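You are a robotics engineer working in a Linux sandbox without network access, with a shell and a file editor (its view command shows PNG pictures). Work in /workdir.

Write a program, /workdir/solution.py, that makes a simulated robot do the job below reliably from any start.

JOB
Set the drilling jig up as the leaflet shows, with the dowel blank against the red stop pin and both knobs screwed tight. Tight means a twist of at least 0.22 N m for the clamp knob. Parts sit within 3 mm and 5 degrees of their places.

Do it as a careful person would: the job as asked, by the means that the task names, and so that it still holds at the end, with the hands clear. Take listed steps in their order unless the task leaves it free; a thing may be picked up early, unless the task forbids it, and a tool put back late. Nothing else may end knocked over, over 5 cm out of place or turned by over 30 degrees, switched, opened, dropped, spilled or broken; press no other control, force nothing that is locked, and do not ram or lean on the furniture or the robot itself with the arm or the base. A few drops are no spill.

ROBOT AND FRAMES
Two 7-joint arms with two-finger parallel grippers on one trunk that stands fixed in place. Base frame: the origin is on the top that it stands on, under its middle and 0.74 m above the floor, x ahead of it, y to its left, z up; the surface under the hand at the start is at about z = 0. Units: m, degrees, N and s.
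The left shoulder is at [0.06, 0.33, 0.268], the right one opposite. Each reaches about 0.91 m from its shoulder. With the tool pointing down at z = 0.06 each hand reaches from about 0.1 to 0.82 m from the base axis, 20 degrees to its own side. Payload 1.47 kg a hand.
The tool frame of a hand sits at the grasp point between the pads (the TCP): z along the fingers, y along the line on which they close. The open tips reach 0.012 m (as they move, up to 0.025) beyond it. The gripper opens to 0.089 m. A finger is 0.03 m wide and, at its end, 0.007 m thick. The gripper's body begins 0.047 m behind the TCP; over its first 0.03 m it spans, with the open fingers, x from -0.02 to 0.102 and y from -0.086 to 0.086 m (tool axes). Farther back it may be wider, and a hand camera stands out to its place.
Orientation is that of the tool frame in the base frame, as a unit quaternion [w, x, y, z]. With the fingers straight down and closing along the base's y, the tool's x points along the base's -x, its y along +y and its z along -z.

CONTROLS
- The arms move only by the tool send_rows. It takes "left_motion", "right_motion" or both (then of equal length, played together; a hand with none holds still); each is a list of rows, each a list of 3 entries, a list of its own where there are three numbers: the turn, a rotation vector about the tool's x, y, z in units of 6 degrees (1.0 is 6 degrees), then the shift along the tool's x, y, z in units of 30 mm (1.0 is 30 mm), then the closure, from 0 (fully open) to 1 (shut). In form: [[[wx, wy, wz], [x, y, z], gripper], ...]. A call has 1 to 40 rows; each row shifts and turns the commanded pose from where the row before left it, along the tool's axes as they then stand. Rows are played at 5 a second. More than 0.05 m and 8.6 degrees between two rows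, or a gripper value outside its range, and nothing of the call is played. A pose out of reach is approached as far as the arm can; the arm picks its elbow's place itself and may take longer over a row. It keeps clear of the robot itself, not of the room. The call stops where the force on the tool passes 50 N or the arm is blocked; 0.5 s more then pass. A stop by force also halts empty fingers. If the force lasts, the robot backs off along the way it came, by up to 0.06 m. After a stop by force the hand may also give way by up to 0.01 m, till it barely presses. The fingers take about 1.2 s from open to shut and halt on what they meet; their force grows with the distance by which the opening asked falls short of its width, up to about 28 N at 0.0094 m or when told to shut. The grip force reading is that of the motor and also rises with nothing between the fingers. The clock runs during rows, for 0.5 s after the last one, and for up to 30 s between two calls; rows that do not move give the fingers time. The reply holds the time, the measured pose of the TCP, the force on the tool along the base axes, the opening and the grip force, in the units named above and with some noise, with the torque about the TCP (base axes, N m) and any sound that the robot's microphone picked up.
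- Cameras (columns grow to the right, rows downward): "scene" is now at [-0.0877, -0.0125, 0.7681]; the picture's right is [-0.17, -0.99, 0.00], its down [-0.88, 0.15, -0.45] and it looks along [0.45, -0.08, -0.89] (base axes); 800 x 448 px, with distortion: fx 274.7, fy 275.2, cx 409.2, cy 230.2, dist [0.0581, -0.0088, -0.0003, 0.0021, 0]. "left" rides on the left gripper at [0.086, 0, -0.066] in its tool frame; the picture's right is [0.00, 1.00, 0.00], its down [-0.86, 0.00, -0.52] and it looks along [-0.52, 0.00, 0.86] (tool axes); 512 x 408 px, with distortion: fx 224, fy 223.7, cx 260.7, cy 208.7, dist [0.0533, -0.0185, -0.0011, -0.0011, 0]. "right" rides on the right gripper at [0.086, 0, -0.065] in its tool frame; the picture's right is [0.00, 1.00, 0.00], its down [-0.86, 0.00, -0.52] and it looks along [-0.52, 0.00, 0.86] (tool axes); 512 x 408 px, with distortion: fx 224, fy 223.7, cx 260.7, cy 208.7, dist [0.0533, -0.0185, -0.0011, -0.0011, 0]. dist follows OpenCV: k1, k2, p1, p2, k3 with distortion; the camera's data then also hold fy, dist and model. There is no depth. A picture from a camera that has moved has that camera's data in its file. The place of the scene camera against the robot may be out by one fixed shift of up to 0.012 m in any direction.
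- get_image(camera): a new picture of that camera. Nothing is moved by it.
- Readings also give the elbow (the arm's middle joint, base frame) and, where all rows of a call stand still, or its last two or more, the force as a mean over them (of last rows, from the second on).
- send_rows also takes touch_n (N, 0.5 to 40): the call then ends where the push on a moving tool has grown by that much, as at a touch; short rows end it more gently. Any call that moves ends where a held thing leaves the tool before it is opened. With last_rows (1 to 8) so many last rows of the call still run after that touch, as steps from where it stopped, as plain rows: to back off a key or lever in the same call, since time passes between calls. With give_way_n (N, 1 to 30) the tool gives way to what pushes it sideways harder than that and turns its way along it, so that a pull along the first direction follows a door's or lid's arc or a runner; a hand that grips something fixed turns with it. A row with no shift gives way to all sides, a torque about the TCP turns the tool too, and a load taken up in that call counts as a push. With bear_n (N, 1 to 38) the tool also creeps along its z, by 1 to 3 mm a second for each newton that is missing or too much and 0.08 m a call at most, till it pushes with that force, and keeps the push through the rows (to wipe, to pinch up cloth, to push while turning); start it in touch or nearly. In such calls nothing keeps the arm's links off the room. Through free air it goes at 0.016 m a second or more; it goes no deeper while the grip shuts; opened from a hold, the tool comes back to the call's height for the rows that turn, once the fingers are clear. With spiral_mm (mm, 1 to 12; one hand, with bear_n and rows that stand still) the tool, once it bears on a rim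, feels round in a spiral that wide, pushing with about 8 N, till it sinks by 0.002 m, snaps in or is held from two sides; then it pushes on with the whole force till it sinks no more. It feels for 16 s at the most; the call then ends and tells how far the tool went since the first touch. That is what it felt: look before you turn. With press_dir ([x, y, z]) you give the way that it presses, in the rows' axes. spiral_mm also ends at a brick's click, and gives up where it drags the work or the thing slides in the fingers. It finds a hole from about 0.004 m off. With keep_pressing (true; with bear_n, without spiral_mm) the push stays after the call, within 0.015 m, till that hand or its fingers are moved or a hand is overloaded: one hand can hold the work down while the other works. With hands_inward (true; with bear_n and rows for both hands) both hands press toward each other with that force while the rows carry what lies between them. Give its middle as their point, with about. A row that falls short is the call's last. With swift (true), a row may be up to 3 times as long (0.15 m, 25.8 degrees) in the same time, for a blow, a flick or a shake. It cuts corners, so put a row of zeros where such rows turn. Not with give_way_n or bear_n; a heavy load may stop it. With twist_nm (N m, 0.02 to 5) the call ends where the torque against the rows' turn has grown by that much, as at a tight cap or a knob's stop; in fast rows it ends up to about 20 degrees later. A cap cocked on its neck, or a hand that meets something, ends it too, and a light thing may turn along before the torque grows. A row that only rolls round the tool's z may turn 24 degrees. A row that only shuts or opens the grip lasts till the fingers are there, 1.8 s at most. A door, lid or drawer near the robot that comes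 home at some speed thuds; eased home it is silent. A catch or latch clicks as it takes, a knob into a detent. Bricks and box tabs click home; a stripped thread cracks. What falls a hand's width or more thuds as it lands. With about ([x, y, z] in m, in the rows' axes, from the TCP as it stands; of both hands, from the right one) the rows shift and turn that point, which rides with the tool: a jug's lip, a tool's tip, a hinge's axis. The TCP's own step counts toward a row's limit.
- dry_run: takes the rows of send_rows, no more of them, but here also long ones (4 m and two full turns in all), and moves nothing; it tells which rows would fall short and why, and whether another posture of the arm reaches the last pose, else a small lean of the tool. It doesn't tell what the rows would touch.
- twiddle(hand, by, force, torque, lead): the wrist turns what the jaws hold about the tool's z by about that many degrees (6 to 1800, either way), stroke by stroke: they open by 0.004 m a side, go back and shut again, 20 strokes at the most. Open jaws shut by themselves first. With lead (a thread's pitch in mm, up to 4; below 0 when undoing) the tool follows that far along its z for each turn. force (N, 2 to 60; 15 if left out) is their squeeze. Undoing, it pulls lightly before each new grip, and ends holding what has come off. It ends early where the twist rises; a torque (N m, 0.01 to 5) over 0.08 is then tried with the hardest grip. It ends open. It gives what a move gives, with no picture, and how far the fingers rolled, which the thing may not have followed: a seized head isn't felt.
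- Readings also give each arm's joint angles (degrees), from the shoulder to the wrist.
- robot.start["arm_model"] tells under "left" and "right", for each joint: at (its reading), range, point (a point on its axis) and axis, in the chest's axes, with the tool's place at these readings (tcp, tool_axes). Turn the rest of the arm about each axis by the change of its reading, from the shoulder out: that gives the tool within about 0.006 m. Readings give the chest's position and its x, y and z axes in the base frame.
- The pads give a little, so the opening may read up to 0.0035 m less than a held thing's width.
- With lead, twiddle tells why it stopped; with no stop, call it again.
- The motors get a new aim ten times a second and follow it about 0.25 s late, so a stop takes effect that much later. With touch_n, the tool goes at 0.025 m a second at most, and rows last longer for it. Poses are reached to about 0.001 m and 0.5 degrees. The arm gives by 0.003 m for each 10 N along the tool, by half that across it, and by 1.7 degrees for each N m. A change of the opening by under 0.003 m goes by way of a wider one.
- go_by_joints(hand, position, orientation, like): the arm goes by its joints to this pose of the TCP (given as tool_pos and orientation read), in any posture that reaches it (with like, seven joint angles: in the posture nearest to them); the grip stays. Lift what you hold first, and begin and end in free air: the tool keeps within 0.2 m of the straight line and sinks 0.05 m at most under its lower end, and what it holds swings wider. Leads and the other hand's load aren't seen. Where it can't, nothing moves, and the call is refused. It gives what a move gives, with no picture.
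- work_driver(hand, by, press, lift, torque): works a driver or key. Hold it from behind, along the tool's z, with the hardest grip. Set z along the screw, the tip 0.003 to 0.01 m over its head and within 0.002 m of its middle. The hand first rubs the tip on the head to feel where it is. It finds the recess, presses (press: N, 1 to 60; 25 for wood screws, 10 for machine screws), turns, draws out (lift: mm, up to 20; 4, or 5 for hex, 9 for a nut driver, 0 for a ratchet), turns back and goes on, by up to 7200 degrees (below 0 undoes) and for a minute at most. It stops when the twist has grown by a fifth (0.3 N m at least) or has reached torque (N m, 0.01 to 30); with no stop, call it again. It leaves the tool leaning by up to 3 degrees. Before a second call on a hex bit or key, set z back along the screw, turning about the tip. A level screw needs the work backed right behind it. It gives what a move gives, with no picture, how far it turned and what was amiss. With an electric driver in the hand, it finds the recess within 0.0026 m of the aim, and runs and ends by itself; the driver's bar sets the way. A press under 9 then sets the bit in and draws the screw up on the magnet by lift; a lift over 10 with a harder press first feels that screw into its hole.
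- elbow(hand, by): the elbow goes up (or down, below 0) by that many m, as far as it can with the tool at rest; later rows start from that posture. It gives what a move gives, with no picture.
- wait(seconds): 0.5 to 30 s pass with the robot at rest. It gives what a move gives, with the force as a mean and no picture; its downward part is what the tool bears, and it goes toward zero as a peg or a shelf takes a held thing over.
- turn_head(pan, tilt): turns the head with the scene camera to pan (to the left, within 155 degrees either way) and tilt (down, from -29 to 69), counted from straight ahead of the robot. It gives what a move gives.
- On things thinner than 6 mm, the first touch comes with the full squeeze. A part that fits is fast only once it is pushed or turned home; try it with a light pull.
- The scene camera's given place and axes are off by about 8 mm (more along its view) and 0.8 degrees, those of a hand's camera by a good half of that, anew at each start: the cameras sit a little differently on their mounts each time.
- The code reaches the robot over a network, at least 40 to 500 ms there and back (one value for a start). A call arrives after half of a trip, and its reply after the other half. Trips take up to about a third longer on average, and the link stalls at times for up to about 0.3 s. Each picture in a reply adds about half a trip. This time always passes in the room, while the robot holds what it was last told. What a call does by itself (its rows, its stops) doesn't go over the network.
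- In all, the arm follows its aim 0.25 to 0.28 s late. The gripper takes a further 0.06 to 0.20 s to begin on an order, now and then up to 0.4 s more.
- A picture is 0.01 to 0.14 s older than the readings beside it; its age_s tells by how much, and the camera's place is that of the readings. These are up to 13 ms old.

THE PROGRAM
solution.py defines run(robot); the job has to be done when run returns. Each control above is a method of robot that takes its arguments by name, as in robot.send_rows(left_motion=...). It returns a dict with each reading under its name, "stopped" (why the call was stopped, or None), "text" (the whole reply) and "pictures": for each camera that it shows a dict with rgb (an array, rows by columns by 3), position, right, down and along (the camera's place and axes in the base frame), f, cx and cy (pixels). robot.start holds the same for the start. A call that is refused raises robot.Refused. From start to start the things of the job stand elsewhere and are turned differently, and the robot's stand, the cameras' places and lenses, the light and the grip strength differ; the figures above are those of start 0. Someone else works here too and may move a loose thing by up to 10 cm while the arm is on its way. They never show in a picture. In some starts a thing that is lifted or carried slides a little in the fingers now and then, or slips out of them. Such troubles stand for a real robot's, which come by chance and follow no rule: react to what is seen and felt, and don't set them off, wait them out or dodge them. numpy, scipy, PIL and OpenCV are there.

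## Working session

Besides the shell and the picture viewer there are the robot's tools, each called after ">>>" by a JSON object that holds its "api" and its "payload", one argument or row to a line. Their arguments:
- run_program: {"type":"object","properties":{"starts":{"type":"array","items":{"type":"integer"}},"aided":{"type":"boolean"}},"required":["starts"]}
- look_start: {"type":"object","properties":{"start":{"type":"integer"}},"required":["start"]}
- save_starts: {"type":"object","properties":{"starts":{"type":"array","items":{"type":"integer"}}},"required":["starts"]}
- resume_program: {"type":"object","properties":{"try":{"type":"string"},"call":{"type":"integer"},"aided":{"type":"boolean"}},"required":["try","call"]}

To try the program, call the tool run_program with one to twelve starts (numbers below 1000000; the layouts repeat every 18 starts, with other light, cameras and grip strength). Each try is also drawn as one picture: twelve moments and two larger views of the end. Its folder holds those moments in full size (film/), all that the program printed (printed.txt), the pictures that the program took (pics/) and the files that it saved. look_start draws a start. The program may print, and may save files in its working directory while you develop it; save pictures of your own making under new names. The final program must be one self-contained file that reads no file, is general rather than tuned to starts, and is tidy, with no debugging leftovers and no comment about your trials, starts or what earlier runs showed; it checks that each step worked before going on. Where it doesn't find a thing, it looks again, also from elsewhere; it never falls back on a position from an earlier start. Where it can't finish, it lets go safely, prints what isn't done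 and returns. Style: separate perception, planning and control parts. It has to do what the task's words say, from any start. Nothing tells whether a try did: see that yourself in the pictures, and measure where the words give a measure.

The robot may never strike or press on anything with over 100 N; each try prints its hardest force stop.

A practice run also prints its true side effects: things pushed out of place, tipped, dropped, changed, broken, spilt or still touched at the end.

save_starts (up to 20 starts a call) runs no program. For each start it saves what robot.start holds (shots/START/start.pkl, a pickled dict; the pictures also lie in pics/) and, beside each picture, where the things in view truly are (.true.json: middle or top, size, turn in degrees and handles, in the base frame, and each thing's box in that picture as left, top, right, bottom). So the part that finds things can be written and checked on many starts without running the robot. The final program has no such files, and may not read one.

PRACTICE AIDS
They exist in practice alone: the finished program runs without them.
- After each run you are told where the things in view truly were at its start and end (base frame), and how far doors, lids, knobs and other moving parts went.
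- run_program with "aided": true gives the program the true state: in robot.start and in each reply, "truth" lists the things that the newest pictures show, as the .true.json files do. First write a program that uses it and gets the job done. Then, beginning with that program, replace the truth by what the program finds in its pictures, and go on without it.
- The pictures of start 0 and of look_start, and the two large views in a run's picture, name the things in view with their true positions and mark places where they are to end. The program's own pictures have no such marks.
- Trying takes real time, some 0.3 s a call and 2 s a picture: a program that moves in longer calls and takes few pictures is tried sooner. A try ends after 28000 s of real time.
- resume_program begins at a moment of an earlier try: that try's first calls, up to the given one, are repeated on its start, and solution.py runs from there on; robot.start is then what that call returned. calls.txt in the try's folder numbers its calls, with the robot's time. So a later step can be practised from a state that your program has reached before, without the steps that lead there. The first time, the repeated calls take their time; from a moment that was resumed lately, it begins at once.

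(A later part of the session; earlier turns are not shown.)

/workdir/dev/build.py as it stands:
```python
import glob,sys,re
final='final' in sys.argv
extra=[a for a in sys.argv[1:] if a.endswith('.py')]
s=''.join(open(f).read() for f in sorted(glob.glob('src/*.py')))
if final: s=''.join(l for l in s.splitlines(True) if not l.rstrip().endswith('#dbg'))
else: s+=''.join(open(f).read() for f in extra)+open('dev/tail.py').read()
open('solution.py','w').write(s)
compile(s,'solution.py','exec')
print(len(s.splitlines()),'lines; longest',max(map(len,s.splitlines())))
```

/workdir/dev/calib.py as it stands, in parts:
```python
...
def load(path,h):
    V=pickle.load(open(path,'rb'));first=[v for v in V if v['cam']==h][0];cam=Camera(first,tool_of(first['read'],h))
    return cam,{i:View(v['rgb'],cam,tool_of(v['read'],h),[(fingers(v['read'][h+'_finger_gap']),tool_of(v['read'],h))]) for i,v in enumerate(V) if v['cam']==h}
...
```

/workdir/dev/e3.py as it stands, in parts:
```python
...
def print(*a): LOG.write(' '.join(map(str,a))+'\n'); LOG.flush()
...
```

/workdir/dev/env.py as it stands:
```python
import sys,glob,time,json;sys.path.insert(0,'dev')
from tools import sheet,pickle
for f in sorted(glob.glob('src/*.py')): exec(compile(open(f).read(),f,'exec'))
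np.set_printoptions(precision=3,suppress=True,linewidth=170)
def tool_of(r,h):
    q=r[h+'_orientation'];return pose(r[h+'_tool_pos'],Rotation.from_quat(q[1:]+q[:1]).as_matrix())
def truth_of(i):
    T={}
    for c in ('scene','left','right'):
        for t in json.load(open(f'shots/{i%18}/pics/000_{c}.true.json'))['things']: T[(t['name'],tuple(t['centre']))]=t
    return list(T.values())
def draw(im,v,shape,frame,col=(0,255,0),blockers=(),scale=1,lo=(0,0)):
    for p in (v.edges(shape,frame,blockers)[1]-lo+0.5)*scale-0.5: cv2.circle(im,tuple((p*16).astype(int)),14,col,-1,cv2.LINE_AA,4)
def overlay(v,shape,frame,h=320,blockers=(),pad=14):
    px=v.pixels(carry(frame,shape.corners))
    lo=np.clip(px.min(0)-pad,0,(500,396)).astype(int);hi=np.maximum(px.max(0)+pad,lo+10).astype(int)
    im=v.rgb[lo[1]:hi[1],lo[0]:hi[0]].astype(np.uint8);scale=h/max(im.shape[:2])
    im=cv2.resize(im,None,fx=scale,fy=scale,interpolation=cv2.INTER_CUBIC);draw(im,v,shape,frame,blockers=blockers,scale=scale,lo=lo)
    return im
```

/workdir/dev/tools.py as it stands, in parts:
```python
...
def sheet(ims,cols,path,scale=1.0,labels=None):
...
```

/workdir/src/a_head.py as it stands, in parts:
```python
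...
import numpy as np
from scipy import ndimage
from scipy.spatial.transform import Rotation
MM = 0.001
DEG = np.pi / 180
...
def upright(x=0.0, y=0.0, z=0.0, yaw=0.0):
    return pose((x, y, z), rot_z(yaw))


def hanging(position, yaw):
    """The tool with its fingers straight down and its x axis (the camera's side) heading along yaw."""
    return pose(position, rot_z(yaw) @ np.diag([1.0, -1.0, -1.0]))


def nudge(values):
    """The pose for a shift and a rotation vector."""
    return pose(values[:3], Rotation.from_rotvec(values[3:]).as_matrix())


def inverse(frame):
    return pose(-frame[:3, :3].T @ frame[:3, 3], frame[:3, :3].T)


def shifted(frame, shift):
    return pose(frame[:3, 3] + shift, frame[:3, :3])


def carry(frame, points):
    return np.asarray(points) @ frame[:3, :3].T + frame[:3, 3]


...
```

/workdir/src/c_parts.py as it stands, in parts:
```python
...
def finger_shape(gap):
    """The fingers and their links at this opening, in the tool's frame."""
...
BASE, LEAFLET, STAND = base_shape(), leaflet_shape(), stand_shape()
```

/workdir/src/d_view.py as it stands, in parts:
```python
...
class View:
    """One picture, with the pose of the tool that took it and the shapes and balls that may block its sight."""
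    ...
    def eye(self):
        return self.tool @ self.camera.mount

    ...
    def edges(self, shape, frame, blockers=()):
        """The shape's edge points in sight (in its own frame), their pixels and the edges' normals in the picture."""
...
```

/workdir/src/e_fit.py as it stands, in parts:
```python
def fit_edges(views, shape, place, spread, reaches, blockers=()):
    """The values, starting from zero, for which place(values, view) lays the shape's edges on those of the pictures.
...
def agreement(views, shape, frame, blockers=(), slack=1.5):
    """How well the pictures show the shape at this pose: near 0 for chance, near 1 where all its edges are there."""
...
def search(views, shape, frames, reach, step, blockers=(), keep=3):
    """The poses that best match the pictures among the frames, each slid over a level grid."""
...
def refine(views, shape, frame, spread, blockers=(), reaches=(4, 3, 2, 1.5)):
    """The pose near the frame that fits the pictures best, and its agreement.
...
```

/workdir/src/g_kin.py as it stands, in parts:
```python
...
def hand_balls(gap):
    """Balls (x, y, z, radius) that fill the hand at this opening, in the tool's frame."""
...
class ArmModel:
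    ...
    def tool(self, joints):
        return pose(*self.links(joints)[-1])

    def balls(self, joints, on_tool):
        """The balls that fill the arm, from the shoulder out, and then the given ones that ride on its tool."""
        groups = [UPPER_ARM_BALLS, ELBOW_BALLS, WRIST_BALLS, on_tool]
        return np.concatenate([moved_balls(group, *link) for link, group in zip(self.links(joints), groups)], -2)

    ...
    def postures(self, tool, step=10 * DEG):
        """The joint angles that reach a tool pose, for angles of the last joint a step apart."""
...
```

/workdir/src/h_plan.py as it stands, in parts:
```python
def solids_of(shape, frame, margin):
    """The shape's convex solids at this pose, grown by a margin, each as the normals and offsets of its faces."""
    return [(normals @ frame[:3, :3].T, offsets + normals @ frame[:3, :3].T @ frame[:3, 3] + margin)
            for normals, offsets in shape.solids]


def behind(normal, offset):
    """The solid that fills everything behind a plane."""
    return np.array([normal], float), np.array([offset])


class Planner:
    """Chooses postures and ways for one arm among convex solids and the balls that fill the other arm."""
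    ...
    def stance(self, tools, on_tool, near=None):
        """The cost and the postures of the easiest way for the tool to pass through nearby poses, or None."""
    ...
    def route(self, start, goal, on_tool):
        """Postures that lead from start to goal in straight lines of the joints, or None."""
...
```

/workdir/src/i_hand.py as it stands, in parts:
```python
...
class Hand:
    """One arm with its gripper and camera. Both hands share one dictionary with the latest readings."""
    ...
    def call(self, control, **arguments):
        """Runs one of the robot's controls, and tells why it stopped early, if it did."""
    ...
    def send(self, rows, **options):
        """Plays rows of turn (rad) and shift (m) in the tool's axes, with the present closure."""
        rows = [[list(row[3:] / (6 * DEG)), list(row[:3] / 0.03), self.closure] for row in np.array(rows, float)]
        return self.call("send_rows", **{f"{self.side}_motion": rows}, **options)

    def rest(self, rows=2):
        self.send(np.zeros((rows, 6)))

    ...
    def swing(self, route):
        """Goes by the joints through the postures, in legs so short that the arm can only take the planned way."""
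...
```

```bash
cd /workdir; for s in 12 13 2 7 5 15; do echo == $s; grep -c "no stance" runs/005_start$s/log.txt; grep -E "REFUSED|TROUBLE|STOP|OFF|real s|wall|route None" runs/005_start$s/log.txt | cut -c1-220; done; grep -A14 -E "^go right \[[0-9. -]* 200.0" runs/005_start12/log.txt | cut -c1-190; grep -E "^go|^no" runs/005_start15/log.txt | cut -c1-120 | head -50
```

```text
== 12
5
wall -0.466
  #4 go_by R t11 [413.0 -48.9 300.0 | -0.2 -0.0 179.9] gap88.7 F[-0.5 0.3 1.0] M[0.0 0.01 -0.01] J[30 -5 9 111 1 74 38] OFF[-9.  0.  9. -0.  1.  0. -0.]    
  #35 go_by R t57 [293.6 203.3 254.9 | -85.0 45.7 -165.2] gap88.7 F[1.4 -1.0 -0.3] M[0.0 0.07 -0.01] J[37 2 34 130 55 2 108] OFF[ 13.  -0. -13.  -0.   1.   0.  -1.]    
  #41 go_by R t67 [326.2 244.9 508.2 | -42.3 58.5 -112.5] gap88.7 F[0.2 -0.1 0.2] M[0.0 0.04 -0.02] J[14 -1 60 100 112 -6 41] OFF[ 7.  1. -6. -0.  1. -1. -2.]    
  #51 go_by L t83 [300.9 -74.3 160.0 | 90.0 -0.3 180.0] gap88.8 F[0.3 -0.4 -0.5] M[0.01 0.01 0.03] J[52 5 8 123 -1 53 150] OFF[-8.  0.  8. -0. -1.  0.  1.]    
  #54 go_by L t88 [275.5 -48.3 159.7 | -0.2 0.1 180.0] gap88.8 F[-0.1 -0.3 0.0] M[-0.01 0.0 0.0] J[49 -2 11 130 0 51 60] OFF[-11.  -0.  11.   0.   0.   0.  -1.]    
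  #57 go_by L t93 [301.1 -23.2 159.9 | -89.9 0.0 180.0] gap88.8 F[-0.5 -0.5 -0.1] M[0.01 -0.01 -0.04] J[47 -3 8 132 1 51 -35] OFF[-8. -0.  8.  0.  1. -0. -0.]    
  #60 go_by L t97 [325.9 -45.0 160.1 | -170.2 -0.1 179.9] gap88.8 F[-0.1 0.2 -0.9] M[0.0 -0.01 -0.01] J[46 3 9 125 0 52 -115] OFF[-9.  0.  9. -0. -0.  0.  0.]    
real s 93 cpu 2
== 13
21
wall -0.7780000000000002
real s 88 cpu 2
== 2
24
wall -0.53
  #6 go_by R t11 [452.2 -63.9 299.7 | 0.0 0.2 180.0] gap88.9 F[-0.9 -0.6 -0.1] M[0.0 -0.02 -0.05] J[25 -1 9 106 0 75 34] OFF[-9.  0.  9. -0.  0.  0. -0.]    
  #55 go_by L t86 [253.9 -64.0 160.5 | 0.0 -0.1 179.8] gap88.9 F[-0.9 0.8 1.1] M[0.01 0.01 0.03] J[57 -1 6 130 0 51 64] OFF[-7. -0.  7.  0.  0. -0. -0.]    
real s 89 cpu 2
== 7
24
wall -0.5780000000000001
  #44 go_by L t68 [329.7 -90.8 299.9 | 89.8 -0.1 -179.9] gap88.8 F[-0.7 0.1 0.4] M[0.01 -0.01 -0.01] J[50 4 7 100 0 76 148] OFF[-7.  0.  7. -0. -1.  0.  0.]    
real s 81 cpu 1
== 5
32
wall -0.5820000000000001
  #5 go_by R t10 [459.0 -39.2 299.8 | 0.1 0.1 -180.0] gap88.8 F[-0.3 -0.5 -0.2] M[0.01 -0.05 -0.02] J[28 3 8 102 0 75 36] OFF[-8.  0.  8. -0. -0.  0.  0.]    
  #43 go_by L t64 [283.2 -14.2 197.8 | 40.0 1.3 -171.7] gap88.8 F[-0.6 -0.5 -0.6] M[0.04 -0.02 0.0] J[47 -3 9 124 3 67 94] OFF[-6.  0.  6. -0.  0.  0. -0.]    
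  #44 go_by L t66 [261.0 -40.5 159.9 | -0.3 -0.2 -179.9] gap88.8 F[-0.3 0.5 0.0] M[0.03 0.0 0.0] J[50 -4 11 134 1 51 61] OFF[-11.  -0.  11.  -0.   1.  -0.  -1.]    
  #47 go_by L t71 [303.3 -47.7 160.5 | -170.1 -0.1 180.0] gap88.8 F[0.5 0.1 -0.3] M[-0.02 -0.02 -0.05] J[48 1 9 128 0 52 -113] OFF[-9.  0.  9. -0. -0.  0. -0.]    
real s 68 cpu 1
== 15
32
wall -0.526
  #10 go_by R t15 [344.0 55.1 299.9 | -89.9 0.1 -179.9] gap88.9 F[0.4 0.4 -0.5] M[0.02 0.01 0.01] J[48 0 6 106 0 75 144] OFF[-6. -0.  6.  0. -0. -0. -0.]    
real s 57 cpu 1
go left [300.0 360.0 320.0 | 0.0 0.0 180.0] cost 1.07 [ -7. -47.   0. 140.  -0.  87.  -7.] route 1
go right [456.1 -93.0 300.0 | 0.0 0.0 -180.0] cost 1.30 [-31.  -7.  59. 109.   6.  75.  26.] route 1
go right [276.1 -93.0 300.0 | 0.0 0.0 -180.0] cost 1.78 [ 24. -33.  18. 133.  10.  78.  38.] route 1
go right [344.0 54.9 300.0 | -90.0 -0.0 180.0] cost 1.52 [ 54.  -0.   0. 105.   0.  75. 144.] route 1
go right [344.0 -130.9 300.0 | 90.0 0.0 180.0] cost 0.98 [ 35. -26.   0. 130.   0.  76. -55.] route 1
go right [394.0 -350.9 300.0 | 90.0 0.0 180.0] cost 0.39 [ -4. -28.  -0. 132.   0.  77. -94.] route 1
go right [256.1 -363.0 300.0 | 0.0 0.0 180.0] cost 0.59 [-10. -58.  -0. 148.  -0.  90. -10.] route 1
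no stance [344.0 -118.4 160.0 | 90.0 0.0 180.0]
no stance [344.0 -179.0 160.0 | 90.0 0.0 180.0]
no stance [335.3 -116.9 160.0 | 70.0 0.0 -180.0]
no stance [314.6 -173.8 160.0 | 70.0 0.0 -180.0]
no stance [352.7 -116.9 160.0 | 110.0 0.0 180.0]
no stance [373.4 -173.8 160.0 | 110.0 0.0 180.0]
no stance [318.6 -93.0 160.0 | 0.0 0.0 180.0]
go right [258.0 -93.0 160.0 | 0.0 0.0 -180.0] cost 1.31 [ 39. -27.  11. 154.   6.  53.  45.] route 3
no stance [344.0 -67.6 160.0 | -90.0 0.0 180.0]
no stance [344.0 -7.0 160.0 | -90.0 0.0 180.0]
no stance [352.7 -69.1 160.0 | -110.0 0.0 -180.0]
no stance [373.4 -12.2 160.0 | -110.0 0.0 -180.0]
no stance [335.3 -69.1 160.0 | -70.0 0.0 -180.0]
no stance [314.6 -12.2 160.0 | -70.0 0.0 -180.0]
no stance [363.5 -76.6 160.0 | -140.0 0.0 -180.0]
go right [309.9 -121.6 160.0 | -140.0 0.0 180.0] cost 4.12 [-25. -46.  59. 148.  43.  67. 145.] route 1
no stance [344.0 -193.0 200.0 | 0.0 0.0 180.0]
no stance [106.9 -595.9 380.0 | -80.0 0.0 180.0]
no stance [195.0 -563.8 380.0 | -60.0 0.0 180.0]
no stance [266.8 -503.6 380.0 | -40.0 0.0 180.0]
go right [313.7 -422.3 380.0 | -20.0 0.0 180.0] cost 1.02 [-20. -39.  -0. 125.  -0.  93.   0.] route 2
go left [406.1 157.0 300.0 | 0.0 0.0 180.0] cost 0.72 [ 27. -18.   0. 123.  -0.  75.  27.] route 1
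go left [344.0 -30.9 300.0 | 90.0 0.0 180.0] cost 0.98 [ 52.  -4.   0. 109.  -0.  74. 142.] route 1
no stance [344.0 -118.4 160.0 | 90.0 0.0 180.0]
no stance [344.0 -179.0 160.0 | 90.0 0.0 180.0]
no stance [335.3 -116.9 160.0 | 70.0 0.0 -180.0]
no stance [314.6 -173.8 160.0 | 70.0 0.0 -180.0]
no stance [352.7 -116.9 160.0 | 110.0 0.0 180.0]
no stance [373.4 -173.8 160.0 | 110.0 0.0 180.0]
no stance [318.6 -93.0 160.0 | 0.0 0.0 180.0]
go left [258.0 -93.0 160.0 | 0.0 0.0 180.0] cost 0.52 [ 65.   4.  -0. 124.   0.  52.  65.] route 1
no stance [344.0 -67.6 160.0 | -90.0 0.0 180.0]
no stance [344.0 -7.0 160.0 | -90.0 0.0 180.0]
no stance [352.7 -69.1 160.0 | -110.0 0.0 -180.0]
no stance [373.4 -12.2 160.0 | -110.0 0.0 -180.0]
no stance [335.3 -69.1 160.0 | -70.0 0.0 -180.0]
no stance [314.6 -12.2 160.0 | -70.0 0.0 -180.0]
no stance [369.1 -88.6 160.0 | -170.0 0.0 -180.0]
go left [300.2 -100.7 160.0 | -170.0 0.0 -180.0] cost 0.35 [  61.    9.   -0.  118.   -0.   53. -109.] route 1
```

```bash
cd /workdir && for s in 12 13 2; do echo == $s; grep -A9 -E "^go right \[[0-9.-]* [0-9.-]* 200.0" runs/005_start$s/log.txt | cut -c1-190; done; cat >> dev/env.py <<'E'
def load_calls(path):
    out=[]
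    with open(path+'/calls.pkl','rb') as f:
        while True:
            try: n,k,r=pickle.load(f)
            except EOFError: break
            if isinstance(r,dict):
                for p in r['pictures'].values(): p['rgb']=cv2.imdecode(np.frombuffer(p['rgb'],np.uint8),1)
            out.append((n,k,r))
    return out
def load_views(path):
    C=load_calls(path);rd=dict(C[0][2])
    class Rb: pass
    H={s:Hand(Rb,rd,s) for s in('left','right')};V={'left':[],'right':[]}
    def mk(s,p,n):
        h=H[s];o=H['left' if s=='right' else 'right']
        v=View(p['rgb'],h.camera,h.tool,[(finger_shape(h.gap),h.tool)],np.vstack([h.arm.column,o.arm.column,h.arm.balls(h.joints,hand_balls(h.gap))[:14],o.arm.balls(o.joints,hand_balls(o.gap))]));v.n=n;v.truth=rd.get('truth');V[s].append(v)
    for s in H: mk(s,rd['pictures'][s],0)
    for i,(n,k,r) in enumerate(C[1:],1):
        if isinstance(r,dict):
            rd.update(r)
            if n=='get_image' and k['camera'] in H: mk(k['camera'],r['pictures'][k['camera']],i)
    return H,V,C
def fmt(f):
    r = Rotation.from_matrix(f[:3, :3]).as_euler('ZYX', degrees=True)
    return '[%.1f %.1f %.1f | %.1f %.1f %.1f]' % (*(f[:3, 3] * 1000), *r)
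def dbg(*a): print(*a)
E
cat > tmp/t.py <<'E'
exec(open('dev/env.py').read())
H,V,C=load_views('runs/005_start7')
sheet([v.rgb.astype(np.uint8) for v in V['right'][1:]+V['left'][1:3]],4,'tmp/a.png',0.9)
E
python3 tmp/t.py
```

```text
== 12
== 13
go right [236.0 -441.0 200.0 | 0.0 0.0 180.0] cost 0.60 [-32. -57.  -0. 164.  -0.  73. -32.] route 1
  #39 go_by R t52 [235.8 -441.2 200.0 | -0.2 -0.1 -179.8] gap88.7 F[-0.2 0.1 0.3] M[-0.01 0.02 0.0] J[-31 -57 -1 164 -1 73 -31]    
  #40 send_ R t53 [235.8 -441.1 199.8 | -0.3 -0.1 -179.9] gap88.7 F[-0.3 0.0 -0.5] M[-0.01 -0.01 -0.02] J[-31 -57 -1 164 -1 73 -31] n2    
  #41 send_ R t55 [236.5 -440.4 141.1 | -0.3 0.0 -179.8] gap88.7 F[0.1 -0.7 0.4] M[-0.03 0.0 0.01] J[-31 -54 -2 172 -1 62 -31] n8    
  #42 send_ R t58 [236.5 -440.4 141.3 | -0.3 -0.1 -179.9] gap88.7 F[0.2 -0.6 -0.2] M[0.0 0.01 -0.01] J[-31 -54 -2 172 -1 62 -31] n10    
  #43 send_ R t59 [236.0 -441.8 138.8 | -0.3 -0.1 -179.9] gap88.7 F[0.6 -0.8 -0.3] M[0.01 -0.04 0.01] J[-31 -54 -2 173 -2 61 -31] n4    
  #44 send_ R t61 [235.0 -441.3 139.8 | -0.3 -0.1 -179.9] gap88.7 F[0.4 0.3 0.1] M[0.0 0.02 -0.02] J[-31 -54 -2 173 -2 61 -31] n4    
  #45 send_ R t62 [236.2 -441.7 139.7 | -0.3 -0.1 -179.9] gap88.7 F[-0.4 0.2 -0.8] M[-0.02 0.01 -0.03] J[-31 -54 -2 172 -1 61 -31] n4    
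  #46 send_ R t64 [234.8 -439.7 198.2 | -0.3 -0.1 -179.9] gap88.7 F[-0.2 -0.6 -0.5] M[0.0 0.03 0.02] J[-30 -58 -2 164 -1 73 -31] n8    
go right [107.1 -595.9 380.0 | -80.0 0.0 180.0] cost 0.95 [-80. -39.  -0. 125.  -0.  93.   0.] route 1
== 2
```

View /workdir/tmp/a.png

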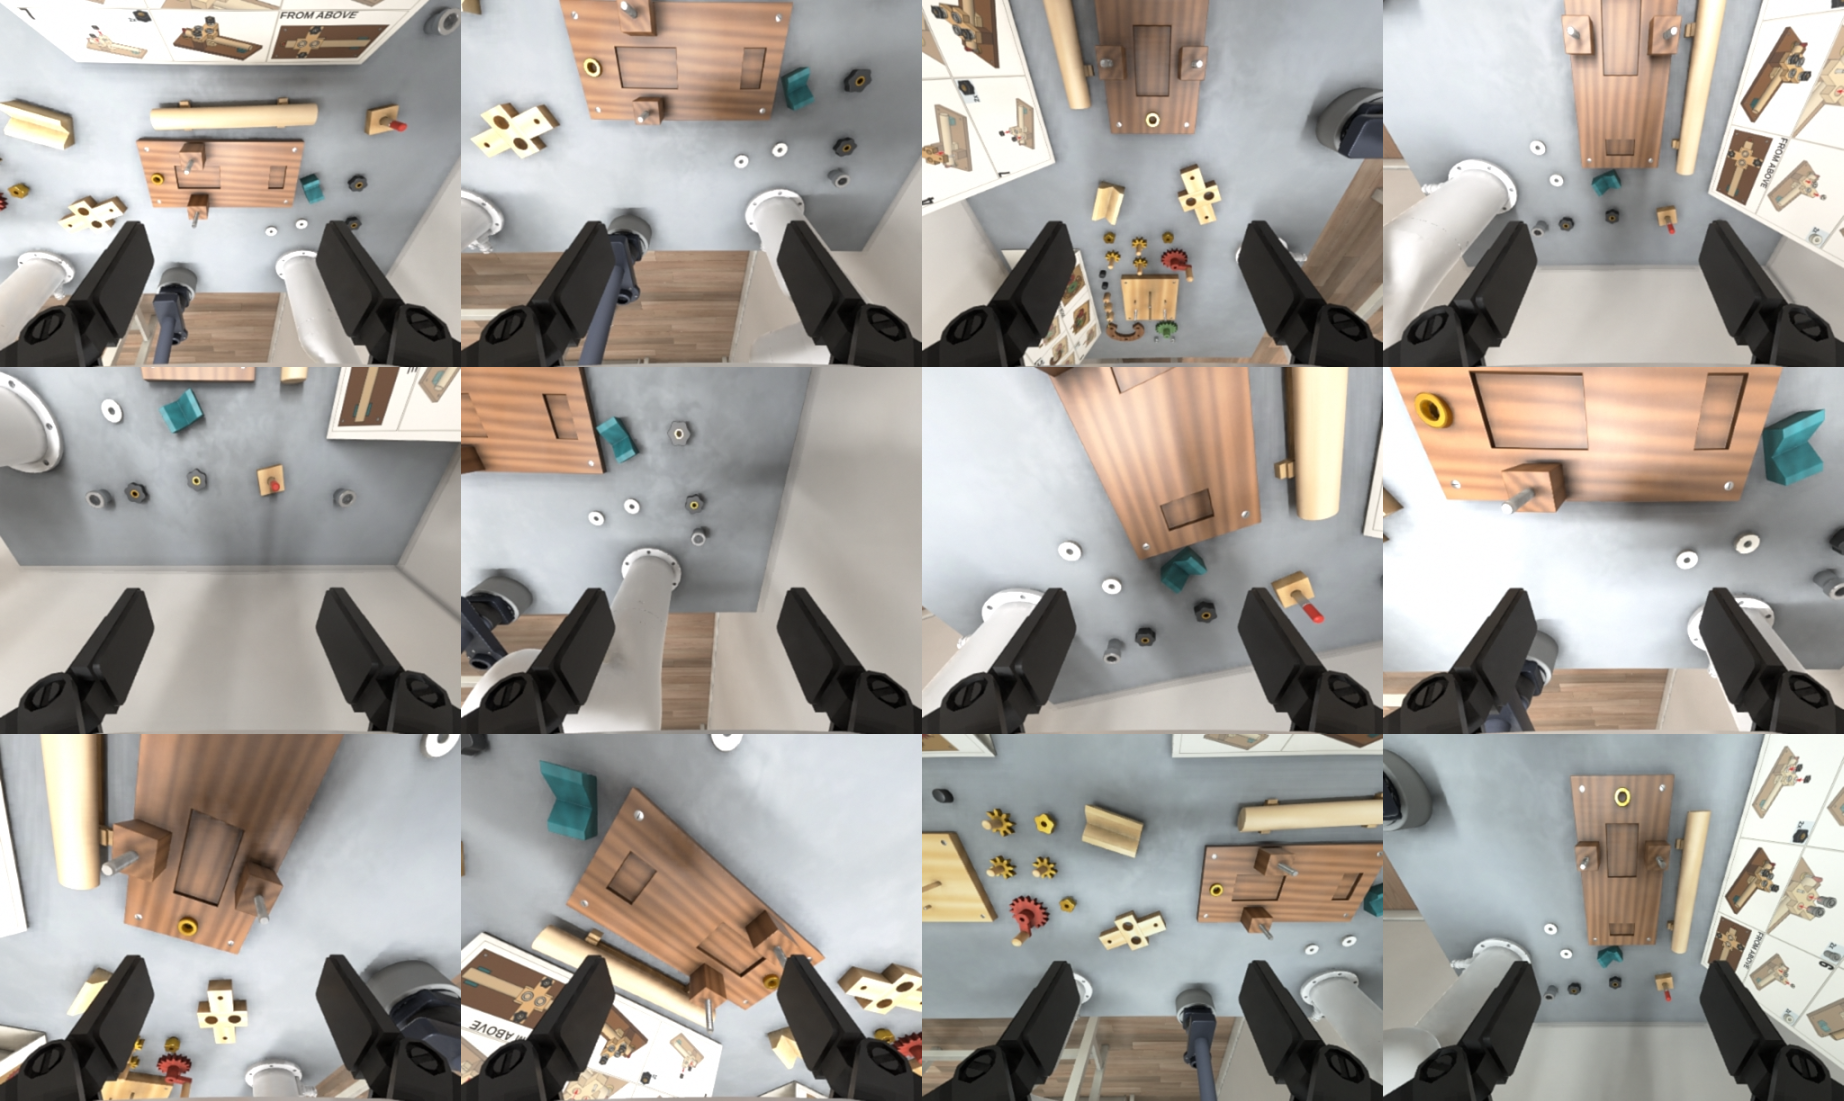

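```bash
cd /workdir && cat > dev/x2.py <<'E'


def run(robot):
    readings = dict(robot.start)
    H = {s: Hand(robot, readings, s) for s in ('left', 'right')}
    R, L = H['right'], H['left']
    solids = [behind((0, 1, 0), -0.575), behind((0, 0, 1), 0.11), behind((-1, 0, 0), -0.6)] + solids_of(LEAFLET, upright(0.52, -0.132), 0.005) + solids_of(STAND, np.eye(4), 0.01)
    def go(h, tools):
        o = L if h is R else R
        P = Planner(h.arm, solids, np.vstack([o.arm.column, o.arm.balls(o.joints, hand_balls(o.gap))]))
        B = hand_balls(h.gap)
        cost, chain = min([s for s in (P.stance([t], B, h.joints) for t in tools) if s], key=lambda s: s[0])
        h.swing(P.route(h.joints, chain[0], B))
    go(L, [hanging((0.30, 0.36, 0.32), 0)])
    T = hanging((0.33, -0.10, 0.2), 0)
    go(R, [T]); cmd = T.copy()
    def mv(d, n=1, still=1, **k):
        nonlocal cmd
        d = np.array(d) * MM
        R.send([np.r_[T[:3, :3].T @ d / n, 0, 0, 0]] * n + [np.zeros(6)] * still, **k)
        cmd = shifted(cmd, d); dbg('X', d / MM, n, still, k, 'err', (R.tool[:3, 3] - cmd[:3, 3]) / MM, fmt(R.tool)[-20:])
    mv((0, 0, 0)); mv((0, 0, -50), 5, 2); mv((0, 0, 0)); mv((0, 0, -5), 5); mv((0, 0, -5), 5, touch_n=4); mv((0, 0, -5), 5, touch_n=4)
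    for ax in (0, 1):
        for s in (1, 1, 1, 1, -1, -1, -1, -1, -1, -1, 1, 1): mv(np.eye(3)[ax] * 0.4 * s)
    mv((0, 0, 10), 2); mv((0, 0, -10), 10); mv((0, 0, 10), 2); mv((0, 0, -10), 5); mv((5, 0, 0), 2); mv((-5, 0, 0), 2); mv((0, 5, 0), 2); mv((0, -5, 0), 2)
    for d in ((0.5, 0, 0), (0, 0.5, 0), (-1, -1, 0), (0, 0, 5), (0, 0, -5)):
        cmd = shifted(cmd, np.array(d) * MM)
        R.call('go_by_joints', hand='right', position=list(cmd[:3, 3]), like=list(R.joints / DEG), orientation=[0, 1, 0, 0])
        dbg('X gbj', d, (R.tool[:3, 3] - cmd[:3, 3]) / MM, fmt(R.tool)[-20:]); mv((0, 0, 0))
    mv((0, 0, -5), 5, touch_n=4); mv((0, 0, -5), 5, touch_n=4); mv((0, 0, 40), 4)
    # null space
    q = R.arm.postures(cmd, 5 * DEG); q = q[np.argmin(np.abs(q - (R.joints + np.array([-30, 0, 40, 0, 15, 0, 0]) * DEG)).sum(1))]
    R.swing([q]); 
    for k in range(2): mv((0, 0, -40), 10); mv((0, 0, 40), 10)
    R.rest(30)
    R.send([np.r_[0, 0, 0, 0, 0, 20 * DEG]] * 6 + [np.zeros(6)] * 2); R.send([np.r_[0, 0, 0, 0, 0, -20 * DEG]] * 12 + [np.zeros(6)] * 2)
    R.call('twiddle', hand='right', by=360)
E
python3 dev/build.py dev/x2.py
```

```text
943 lines; longest 268
```

>>> {"api": "run_program", "payload": {
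  "starts": [7],
  "aided": true
}}

```text
start 7: the program ran to its end; ended at 113 s after 68 calls; force stops 0; side effects: none; picture: runs/006_start7/film.png
truly, at the start (base frame, m): grooved backer middle [0.43, 0.168, 0.015], turned 72.0 degrees; tail cradle middle [0.308, -0.311, 0.015], turned -64.0 degrees; stop pin middle [0.441, -0.401, 0.033], turned -77.0 degrees; dowel blank middle [0.45, -0.153, 0.028], turned -88.0 degrees; guide bridge middle [0.239, 0.151, 0.011], turned -157.0 degrees; drill bushing middle [0.566, -0.428, 0.016], turned -91.0 degrees; thick washer middle [0.207, -0.31, 0.004], turned 98.0 degrees; drill bushing middle [0.154, -0.43, 0.016], turned -122.0 degrees; thick washer middle [0.184, -0.242, 0.004], turned -53.0 degrees; clamp knob middle [0.214, -0.422, 0.009], turned -16.0 degrees; clamp knob middle [0.318, -0.4, 0.009], turned -152.0 degrees; pin stand middle [0.441, -0.401, 0.008], turned -77.0 degrees; single dowel rest middle [0.45, -0.153, 0.009], turned -88.0 degrees; drilling jig leaflet middle [0.617, -0.132, 0.133], turned -90.0 degrees
truly, at the end (base frame, m): grooved backer middle [0.43, 0.168, 0.015], turned 72.0 degrees; tail cradle middle [0.308, -0.311, 0.015], turned -64.0 degrees; stop pin middle [0.441, -0.401, 0.033], turned -77.0 degrees; dowel blank middle [0.45, -0.153, 0.028], turned -88.0 degrees; guide bridge middle [0.239, 0.151, 0.011], turned -157.0 degrees; drill bushing middle [0.566, -0.428, 0.016], turned -91.0 degrees; thick washer middle [0.207, -0.31, 0.004], turned 98.0 degrees; drill bushing middle [0.154, -0.43, 0.016], turned -122.0 degrees; thick washer middle [0.184, -0.242, 0.004], turned -53.0 degrees; clamp knob middle [0.214, -0.422, 0.009],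 turned -16.0 degrees; clamp knob middle [0.318, -0.4, 0.009], turned -152.0 degrees; single dowel rest middle [0.45, -0.153, 0.009], turned -88.0 degrees; drilling jig leaflet middle [0.617, -0.132, 0.133], turned -90.0 degrees; crank gear middle [0.276, 0.353, 0.032], turned 170.0 degrees; small gear middle [0.37, 0.368, 0.02], turned -90.0 degrees; thumb nut middle [0.3, 0.271, 0.009], turned -90.0 degrees
```

```bash
cd /workdir && d=$(ls -d runs/* | tail -1); grep "^X" $d/log.txt | cut -c1-130; tail -16 $d/log.txt | grep -v "^X" | cut -c1-400
```

```text
X [0. 0. 0.] 1 1 {} err [-0.2  0.5 -0.3] 9.7 | 0.0 0.0 180.0]
X [  0.   0. -50.] 5 2 {} err [-0.1 -0.5  0.3] 0.3 | 0.0 0.0 180.0]
X [0. 0. 0.] 1 1 {} err [ 0.  -0.4  0.4] 0.4 | 0.0 0.0 180.0]
X [ 0.  0. -5.] 5 1 {} err [0.5 0.9 0.1] 5.1 | 0.0 0.0 180.0]
X [ 0.  0. -5.] 5 1 {'touch_n': 4} err [ 0.1  0.7 -0.2] 9.8 | 0.0 0.0 180.0]
X [ 0.  0. -5.] 5 1 {'touch_n': 4} err [ 0.1 -0.2 -0.4] 4.6 | 0.0 0.0 180.0]
X [0.4 0.  0. ] 1 1 {} err [-0.2 -0.1 -0.3] 4.7 | 0.0 0.0 180.0]
X [0.4 0.  0. ] 1 1 {} err [-0.6 -0.1 -0.3] 4.7 | 0.0 0.0 180.0]
X [0.4 0.  0. ] 1 1 {} err [-0.  -0.4 -0.3] 4.7 | 0.0 0.0 180.0]
X [0.4 0.  0. ] 1 1 {} err [-0.5 -0.3 -0.3] 4.7 | 0.0 0.0 180.0]
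X [-0.4 -0.  -0. ] 1 1 {} err [-0.1 -0.3 -0.3] 4.7 | 0.0 0.0 180.0]
X [-0.4 -0.  -0. ] 1 1 {} err [ 0.3 -0.3 -0.3] 4.7 | 0.0 0.0 180.0]
X [-0.4 -0.  -0. ] 1 1 {} err [-0.5  0.2 -0.6] 4.4 | 0.0 0.0 180.0]
X [-0.4 -0.  -0. ] 1 1 {} err [ 0.   0.2 -0.6] 4.4 | 0.0 0.0 180.0]
X [-0.4 -0.  -0. ] 1 1 {} err [ 0.4  0.2 -0.6] 4.4 | 0.0 0.0 180.0]
X [-0.4 -0.  -0. ] 1 1 {} err [0.  0.3 0.6] 5.6 | 0.0 0.0 180.0]
X [0.4 0.  0. ] 1 1 {} err [-0.4  0.3  0.6] 5.6 | 0.0 0.0 180.0]
X [0.4 0.  0. ] 1 1 {} err [-0.8  0.3  0.6] 5.6 | 0.0 0.0 180.0]
X [0.  0.4 0. ] 1 1 {} err [-0.8 -0.1  0.6] 5.6 | 0.0 0.0 180.0]
X [0.  0.4 0. ] 1 1 {} err [-0.3  0.5 -0.5] 4.5 | 0.0 0.0 180.0]
X [0.  0.4 0. ] 1 1 {} err [ 0.8  0.7 -0.5] 4.5 | 0.0 0.0 180.0]
X [0.  0.4 0. ] 1 1 {} err [ 0.7  0.2 -0.6] 4.4 | 0.0 0.0 180.0]
X [-0.  -0.4 -0. ] 1 1 {} err [ 0.   0.1 -0.2] 4.8 | 0.0 0.0 180.0]
X [-0.  -0.4 -0. ] 1 1 {} err [ 0.   0.5 -0.1] 4.9 | 0.0 0.0 180.0]
X [-0.  -0.4 -0. ] 1 1 {} err [-0.5 -0.2  0. ] 5.0 | 0.0 0.0 180.0]
X [-0.  -0.4 -0. ] 1 1 {} err [-0.4  0.2 -1.2] 3.8 | 0.0 0.0 180.0]
X [-0.  -0.4 -0. ] 1 1 {} err [0.8 0.3 0. ] 5.0 | 0.0 0.0 180.0]
X [-0.  -0.4 -0. ] 1 1 {} err [-0.7  0.3 -0.1] 4.9 | 0.0 0.0 180.0]
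X [0.  0.4 0. ] 1 1 {} err [-0.6 -0.1 -0.1] 4.9 | 0.0 0.0 180.0]
X [0.  0.4 0. ] 1 1 {} err [-0.2  0.4  0.8] 5.8 | 0.0 0.0 180.0]
X [ 0.  0. 10.] 2 1 {} err [-0.3  0.6 -0.8] 4.2 | 0.0 0.0 180.0]
X [  0.   0. -10.] 10 1 {} err [-0.8  1.1  0.4] 5.4 | 0.0 0.0 180.0]
X [ 0.  0. 10.] 2 1 {} err [ 0.1  0.8 -0.3] 4.7 | 0.0 0.0 180.0]
X [  0.   0. -10.] 5 1 {} err [ 0.  -0.1 -0.8] 4.2 | 0.0 0.0 180.0]
X [5. 0. 0.] 2 1 {} err [ 0.6  0.6 -0.8] 4.2 | 0.0 0.0 180.0]
X [-5.  0.  0.] 2 1 {} err [-0.4  0.3 -1. ] 4.0 | 0.0 0.0 180.0]
X [0. 5. 0.] 2 1 {} err [0.2 0.3 0.5] 5.5 | 0.0 0.0 180.0]
X [ 0. -5.  0.] 2 1 {} err [-0.1 -0.6  0.1] 5.1 | 0.0 0.0 180.0]
X gbj (0.5, 0, 0) [-0.5 -0.4  0.3] 5.3 | 0.0 0.0 180.0]
X [0. 0. 0.] 1 1 {} err [-0.5 -0.4  0.2] 5.2 | 0.0 0.0 180.0]
X gbj (0, 0.5, 0) [-0.3  0.3  0.4] 5.4 | 0.0 0.0 180.0]
X [0. 0. 0.] 1 1 {} err [-0.3  0.2  0.3] 5.3 | 0.0 0.0 180.0]
X gbj (-1, -1, 0) [0.3 0.1 0. ] 5.0 | 0.0 0.0 180.0]
X [0. 0. 0.] 1 1 {} err [0.4 0.2 0.1] 5.1 | 0.0 0.0 180.0]
X gbj (0, 0, 5) [0.2 0.  0.3]  | -0.0 -0.1 -179.9]
X [0. 0. 0.] 1 1 {} err [ 0.  -0.1 -0.1] 9.9 | 0.0 0.0 180.0]
X gbj (0, 0, -5) [-0.3 -0.5 -0.1] 4.9 | 0.0 0.0 180.0]
X [0. 0. 0.] 1 1 {} err [-0.1 -0.4  0.1] 5.1 | 0.0 0.0 180.0]
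X [ 0.  0. -5.] 5 1 {'touch_n': 4} err [ 0.4 -0.2 -0.2] 9.8 | 0.0 0.0 180.0]
X [ 0.  0. -5.] 5 1 {'touch_n': 4} err [-0.1 -0.4  0.3] 5.3 | 0.0 0.0 180.0]
X [ 0.  0. 40.] 4 1 {} err [-0.7 -0.1  2. ] 7.0 | 0.0 0.0 180.0]
X [  0.   0. -40.] 10 1 {} err [ 0.4 -0.7  0.1] .1 | 0.0 0.1 -179.9]
X [ 0.  0. 40.] 10 1 {} err [ 0.3 -0.2 -0.7] 3 | -0.1 0.2 -179.9]
X [  0.   0. -40.] 10 1 {} err [-0.1  0.4 -1.1] .9 | 0.0 0.2 -179.9]
X [ 0.  0. 40.] 10 1 {} err [ 0.1 -0.4 -0.7] .3 | 0.0 0.1 -179.9]
  #59 go_by R t84 [330.2 -100.4 164.9 | 0.0 0.1 -179.9] gap89.1 F[0.1 0.3 0.1] M[0.0 0.02 0.0] J[10 -20 30 146 13 53 30]    
  #60 send_ R t85 [330.0 -100.6 164.6 | 0.0 0.1 -179.9] gap89.1 F[-0.2 0.4 0.3] M[0.01 0.0 0.0] J[10 -20 30 146 13 53 30] n2    
  #61 send_ R t88 [329.9 -101.2 125.1 | 0.0 0.1 -179.9] gap89.1 F[-0.7 0.5 0.2] M[-0.01 0.0 0.01] J[9 -15 32 149 11 45 32] n11    
  #62 send_ R t91 [329.8 -100.7 164.3 | -0.1 0.2 -179.9] gap89.1 F[-0.9 0.3 0.5] M[0.0 -0.02 0.0] J[10 -20 30 146 12 53 30] n11    
  #63 send_ R t94 [329.4 -100.1 123.9 | 0.0 0.2 -179.9] gap89.1 F[0.5 0.3 0.8] M[-0.02 0.02 -0.01] J[9 -15 32 149 11 44 32] n11    
  #64 send_ R t97 [329.6 -100.9 164.3 | 0.0 0.1 -179.9] gap89.1 F[-0.4 0.3 -1.0] M[-0.04 0.03 0.0] J[10 -20 29 146 12 53 30] n11    
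  #65 send_ R t104 [329.5 -100.9 164.2 | 0.0 0.1 -179.9] gap89.1 F[-0.2 0.3 0.2] M[0.0 -0.02 0.01] J[10 -20 29 146 12 53 30] n30    
  #66 send_ R t106 [329.2 -100.9 165.2 | -120.1 -0.0 179.8] gap89.1 F[-0.6 -0.2 0.0] M[0.0 0.0 0.01] J[-12 -28 50 145 26 57 140] n8    
  #67 send_ R t110 [328.5 -100.7 164.5 | 120.1 -0.1 179.9] gap89.1 F[-0.1 0.2 -0.9] M[0.0 0.01 -0.01] J[29 -18 11 146 4 52 -83] n14    
  #68 twidd R t113 [329.0 -100.8 164.4 | 120.1 -0.1 179.9] gap0.1 F[-0.5 -0.1 -0.4] M[0.01 -0.01 -0.01] J[29 -18 11 146 4 52 -83] {'by': 360} STOP the jaws are shut, and hold nothing  
real s 93 cpu 1
```

```bash
cd /workdir && cat > src/f_find.py <<'E'


def calibrate(views, base, base_known):
    """Sets the mount of the views' camera so that all of them see the base at one place, which is returned."""
    camera, corners = views[0].camera, BASE.corners[::5]
    sightings = []
    for view in views:
        guesses = search([view], BASE, [base @ upright(yaw=yaw * DEG) for yaw in (-2, 0, 2)], 0.024, 0.003)
        fits = [refine([view], BASE, guess, [0.005] * 3 + [0.01] * 3, reaches=(6, 4, 3, 2, 1.5)) for guess in guesses]
        frame, score = max(fits, key=lambda fit: fit[1], default=(base, 0))
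        dbg('   sighting', fmt(frame), round(score, 2))  #dbg
        if score > 0.35 and len(view.edges(BASE, frame)[0]) > 0.25 * len(BASE.points):
            sightings.append((view, inverse(view.eye) @ frame))
    if len(sightings) < 3:
        return None
    spread = np.array([4 * MM] * 3 + [0.7 * DEG] * 3 + [1e-5 if base_known else 0.02] * 3)

    def moved_base(values):
        return base @ upright(values[6], values[7], 0, values[8])

    def misses(values):
        gaps = [carry(view.eye @ nudge(values[:6]) @ seen, corners) - carry(moved_base(values), corners)
                for view, seen in sightings]
        return np.r_[np.ravel(gaps) / MM, values / spread]

    values = least_squares(misses, np.zeros(9), loss="soft_l1", x_scale=spread).x
    camera.mount, base = camera.mount @ nudge(values[:6]), moved_base(values)
    dbg('   handeye', values[:3] / MM, values[3:6] / DEG, fmt(base))  #dbg
    views = [view for view, _ in sightings]
    values = fit_edges(views, BASE, lambda trial, view: view.eye @ inverse(view.eye @ nudge(trial[:6])) @ moved_base(trial),
                       spread, (3, 2, 1.5, 1.5))
    camera.mount, base = camera.mount @ nudge(values[:6]), moved_base(values)
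    dbg('   joint', values[:3] / MM, values[3:6] / DEG, fmt(base), [round(agreement([v], BASE, base), 2) for v in views])  #dbg
    return base if agreement(views, BASE, base) > 0.4 else None
E
sed -i 's/^from scipy import ndimage$/from scipy import ndimage\nfrom scipy.optimize import least_squares/' src/a_head.py
cat > tmp/t.py <<'E'
exec(open('dev/env.py').read())
cal={}
for s in (12,13,2,7,5,15):
    H,V,C=load_views(f'runs/005_start{s}')
    d=[t for t in truth_of(s) if t['name']=='dowel blank'][0]['centre']
    t=time.time()
    R=V['right'][1:]
    g=search(R[:4],BASE,[upright(d[0]-0.12,d[1]+dy,0,-np.pi/2+a*DEG) for a in(-4,0,4) for dy in (-0.08,0,0.08)],0.042,0.006)[0]
    print(s,'guess',fmt(g))
    dbg=lambda *a: print(*a) if 'sighting' not in a[0] else None
    b=calibrate(R,g,False)
    b2=calibrate(V['left'][1:],b,False)
    print(time.time()-t)
    cal[s]=(b,H['right'].camera.mount,H['left'].camera.mount)
pickle.dump(cal,open('tmp/cal5.pkl','wb'))
E
python3 tmp/t.py
```

```text
12 guess [277.0 -37.0 0.0 | -90.0 0.0 0.0]
   handeye [-2.939 -4.321 -4.649] [ 0.347 -0.625 -0.442] [285.0 -30.1 0.0 | -90.1 0.0 0.0]
   joint [ 0.054  0.279 -0.199] [ 0.033  0.013 -0.025] [285.0 -30.1 0.0 | -90.0 0.0 0.0] [0.69, 0.73, 0.69, 0.71, 0.75, 0.75, 0.78, 0.74, 0.75]
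   handeye [-1.377  4.023  4.073] [ 0.38  -0.5    0.074] [285.2 -29.8 0.0 | -90.1 0.0 0.0]
   joint [-0.206 -0.001 -0.1  ] [-0.023  0.047 -0.041] [285.1 -30.0 0.0 | -90.0 0.0 0.0] [0.7, 0.7, 0.74, 0.78, 0.72, 0.76]
2.4666831493377686
13 guess [236.0 -329.0 0.0 | -90.0 0.0 0.0]
   handeye [-1.226  1.26  -0.373] [-0.399  0.29  -0.057] [235.1 -329.9 0.0 | -90.0 0.0 0.0]
   joint [-0.25   0.057 -0.292] [-0.003  0.055 -0.013] [235.0 -329.9 0.0 | -90.0 0.0 0.0] [0.68, 0.64, 0.66, 0.62, 0.54, 0.71, 0.72, 0.69, 0.69]
   handeye [4.543 4.235 0.094] [ 0.066 -0.272 -0.041] [235.2 -329.7 0.0 | -89.8 0.0 0.0]
   joint [-0.212 -0.44  -0.336] [-0.083  0.055 -0.087] [235.4 -330.0 0.0 | -89.8 0.0 0.0] [0.65, 0.61, 0.68, 0.67]
2.1083757877349854
2 guess [334.0 -76.0 0.0 | -90.0 0.0 0.0]
   handeye [ 0.409 -1.447  8.212] [-0.374  0.295 -0.498] [335.0 -80.0 0.0 | -90.0 0.0 0.0]
   joint [ 0.074 -0.396  0.022] [-0.083 -0.034  0.002] [335.0 -80.1 0.0 | -90.0 0.0 0.0] [0.71, 0.67, 0.64, 0.66, 0.64, 0.75, 0.76, 0.68, 0.72]
   handeye [-3.968  4.871  0.658] [-0.098  0.038  0.022] [335.0 -80.0 0.0 | -90.0 0.0 0.0]
   joint [-0.55  -0.227 -0.223] [-0.05   0.079  0.034] [335.0 -80.1 0.0 | -90.0 0.0 0.0] [0.67, 0.64, 0.66, 0.76, 0.65, 0.68]
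2.2464687824249268
7 guess [342.0 -129.0 0.0 | -90.0 0.0 0.0]
   handeye [-0.888  5.037  5.27 ] [-0.023  0.249  0.06 ] [334.7 -130.1 0.0 | -89.9 0.0 0.0]
   joint [-0.397 -0.251 -0.304] [-0.052  0.07   0.098] [334.8 -130.1 0.0 | -90.0 0.0 0.0] [0.7, 0.74, 0.66, 0.63, 0.34, 0.48, 0.77, 0.7, 0.73]
   handeye [-1.131  2.074  2.415] [ 0.002 -0.248  0.282] [334.9 -130.0 0.0 | -90.0 0.0 0.0]
   joint [-0.135 -0.719 -0.002] [-0.162  0.013 -0.031] [334.7 -130.1 0.0 | -90.0 0.0 0.0] [0.68, 0.62, 0.46, 0.75, 0.7, 0.71]
2.3877439498901367
5 guess [335.0 -126.0 0.0 | -90.0 0.0 0.0]
   handeye [2.519 2.482 0.338] [ 0.081  0.292 -0.022] [335.2 -129.9 0.0 | -90.0 0.0 0.0]
   joint [-0.121 -1.133 -0.422] [-0.243  0.013 -0.053] [335.1 -130.0 0.0 | -90.0 0.0 0.0] [0.71, 0.68, 0.43, 0.7, 0.45, 0.71, 0.72, 0.73]
   handeye [-2.202 -2.656 13.226] [-0.41  -0.427  0.201] [335.4 -129.6 0.0 | -89.9 0.0 0.0]
   joint [-0.629 -0.203  0.65 ] [-0.002  0.093  0.091] [335.0 -129.8 0.0 | -90.0 0.0 0.0] [0.65, 0.62, 0.71, 0.68]
1.9109587669372559
15 guess [338.0 -81.0 0.0 | -90.0 0.0 0.0]
   handeye [-2.399  2.973 -1.836] [0.072 0.073 0.083] [335.1 -80.0 0.0 | -90.0 0.0 0.0]
   joint [-0.575 -0.102 -0.387] [-0.04   0.131  0.024] [335.0 -80.0 0.0 | -90.0 0.0 0.0] [0.72, 0.68, 0.67, 0.68, 0.71, 0.8, 0.76]
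   handeye [1.261 0.124 4.047] [-0.288  0.3    0.226] [335.1 -79.9 0.0 | -90.0 0.0 0.0]
   joint [-0.626 -0.573 -0.207] [-0.118  0.087 -0.033] [335.0 -80.0 0.0 | -90.0 0.0 0.0] [0.65, 0.64, 0.74, 0.69]
1.8998422622680664
```

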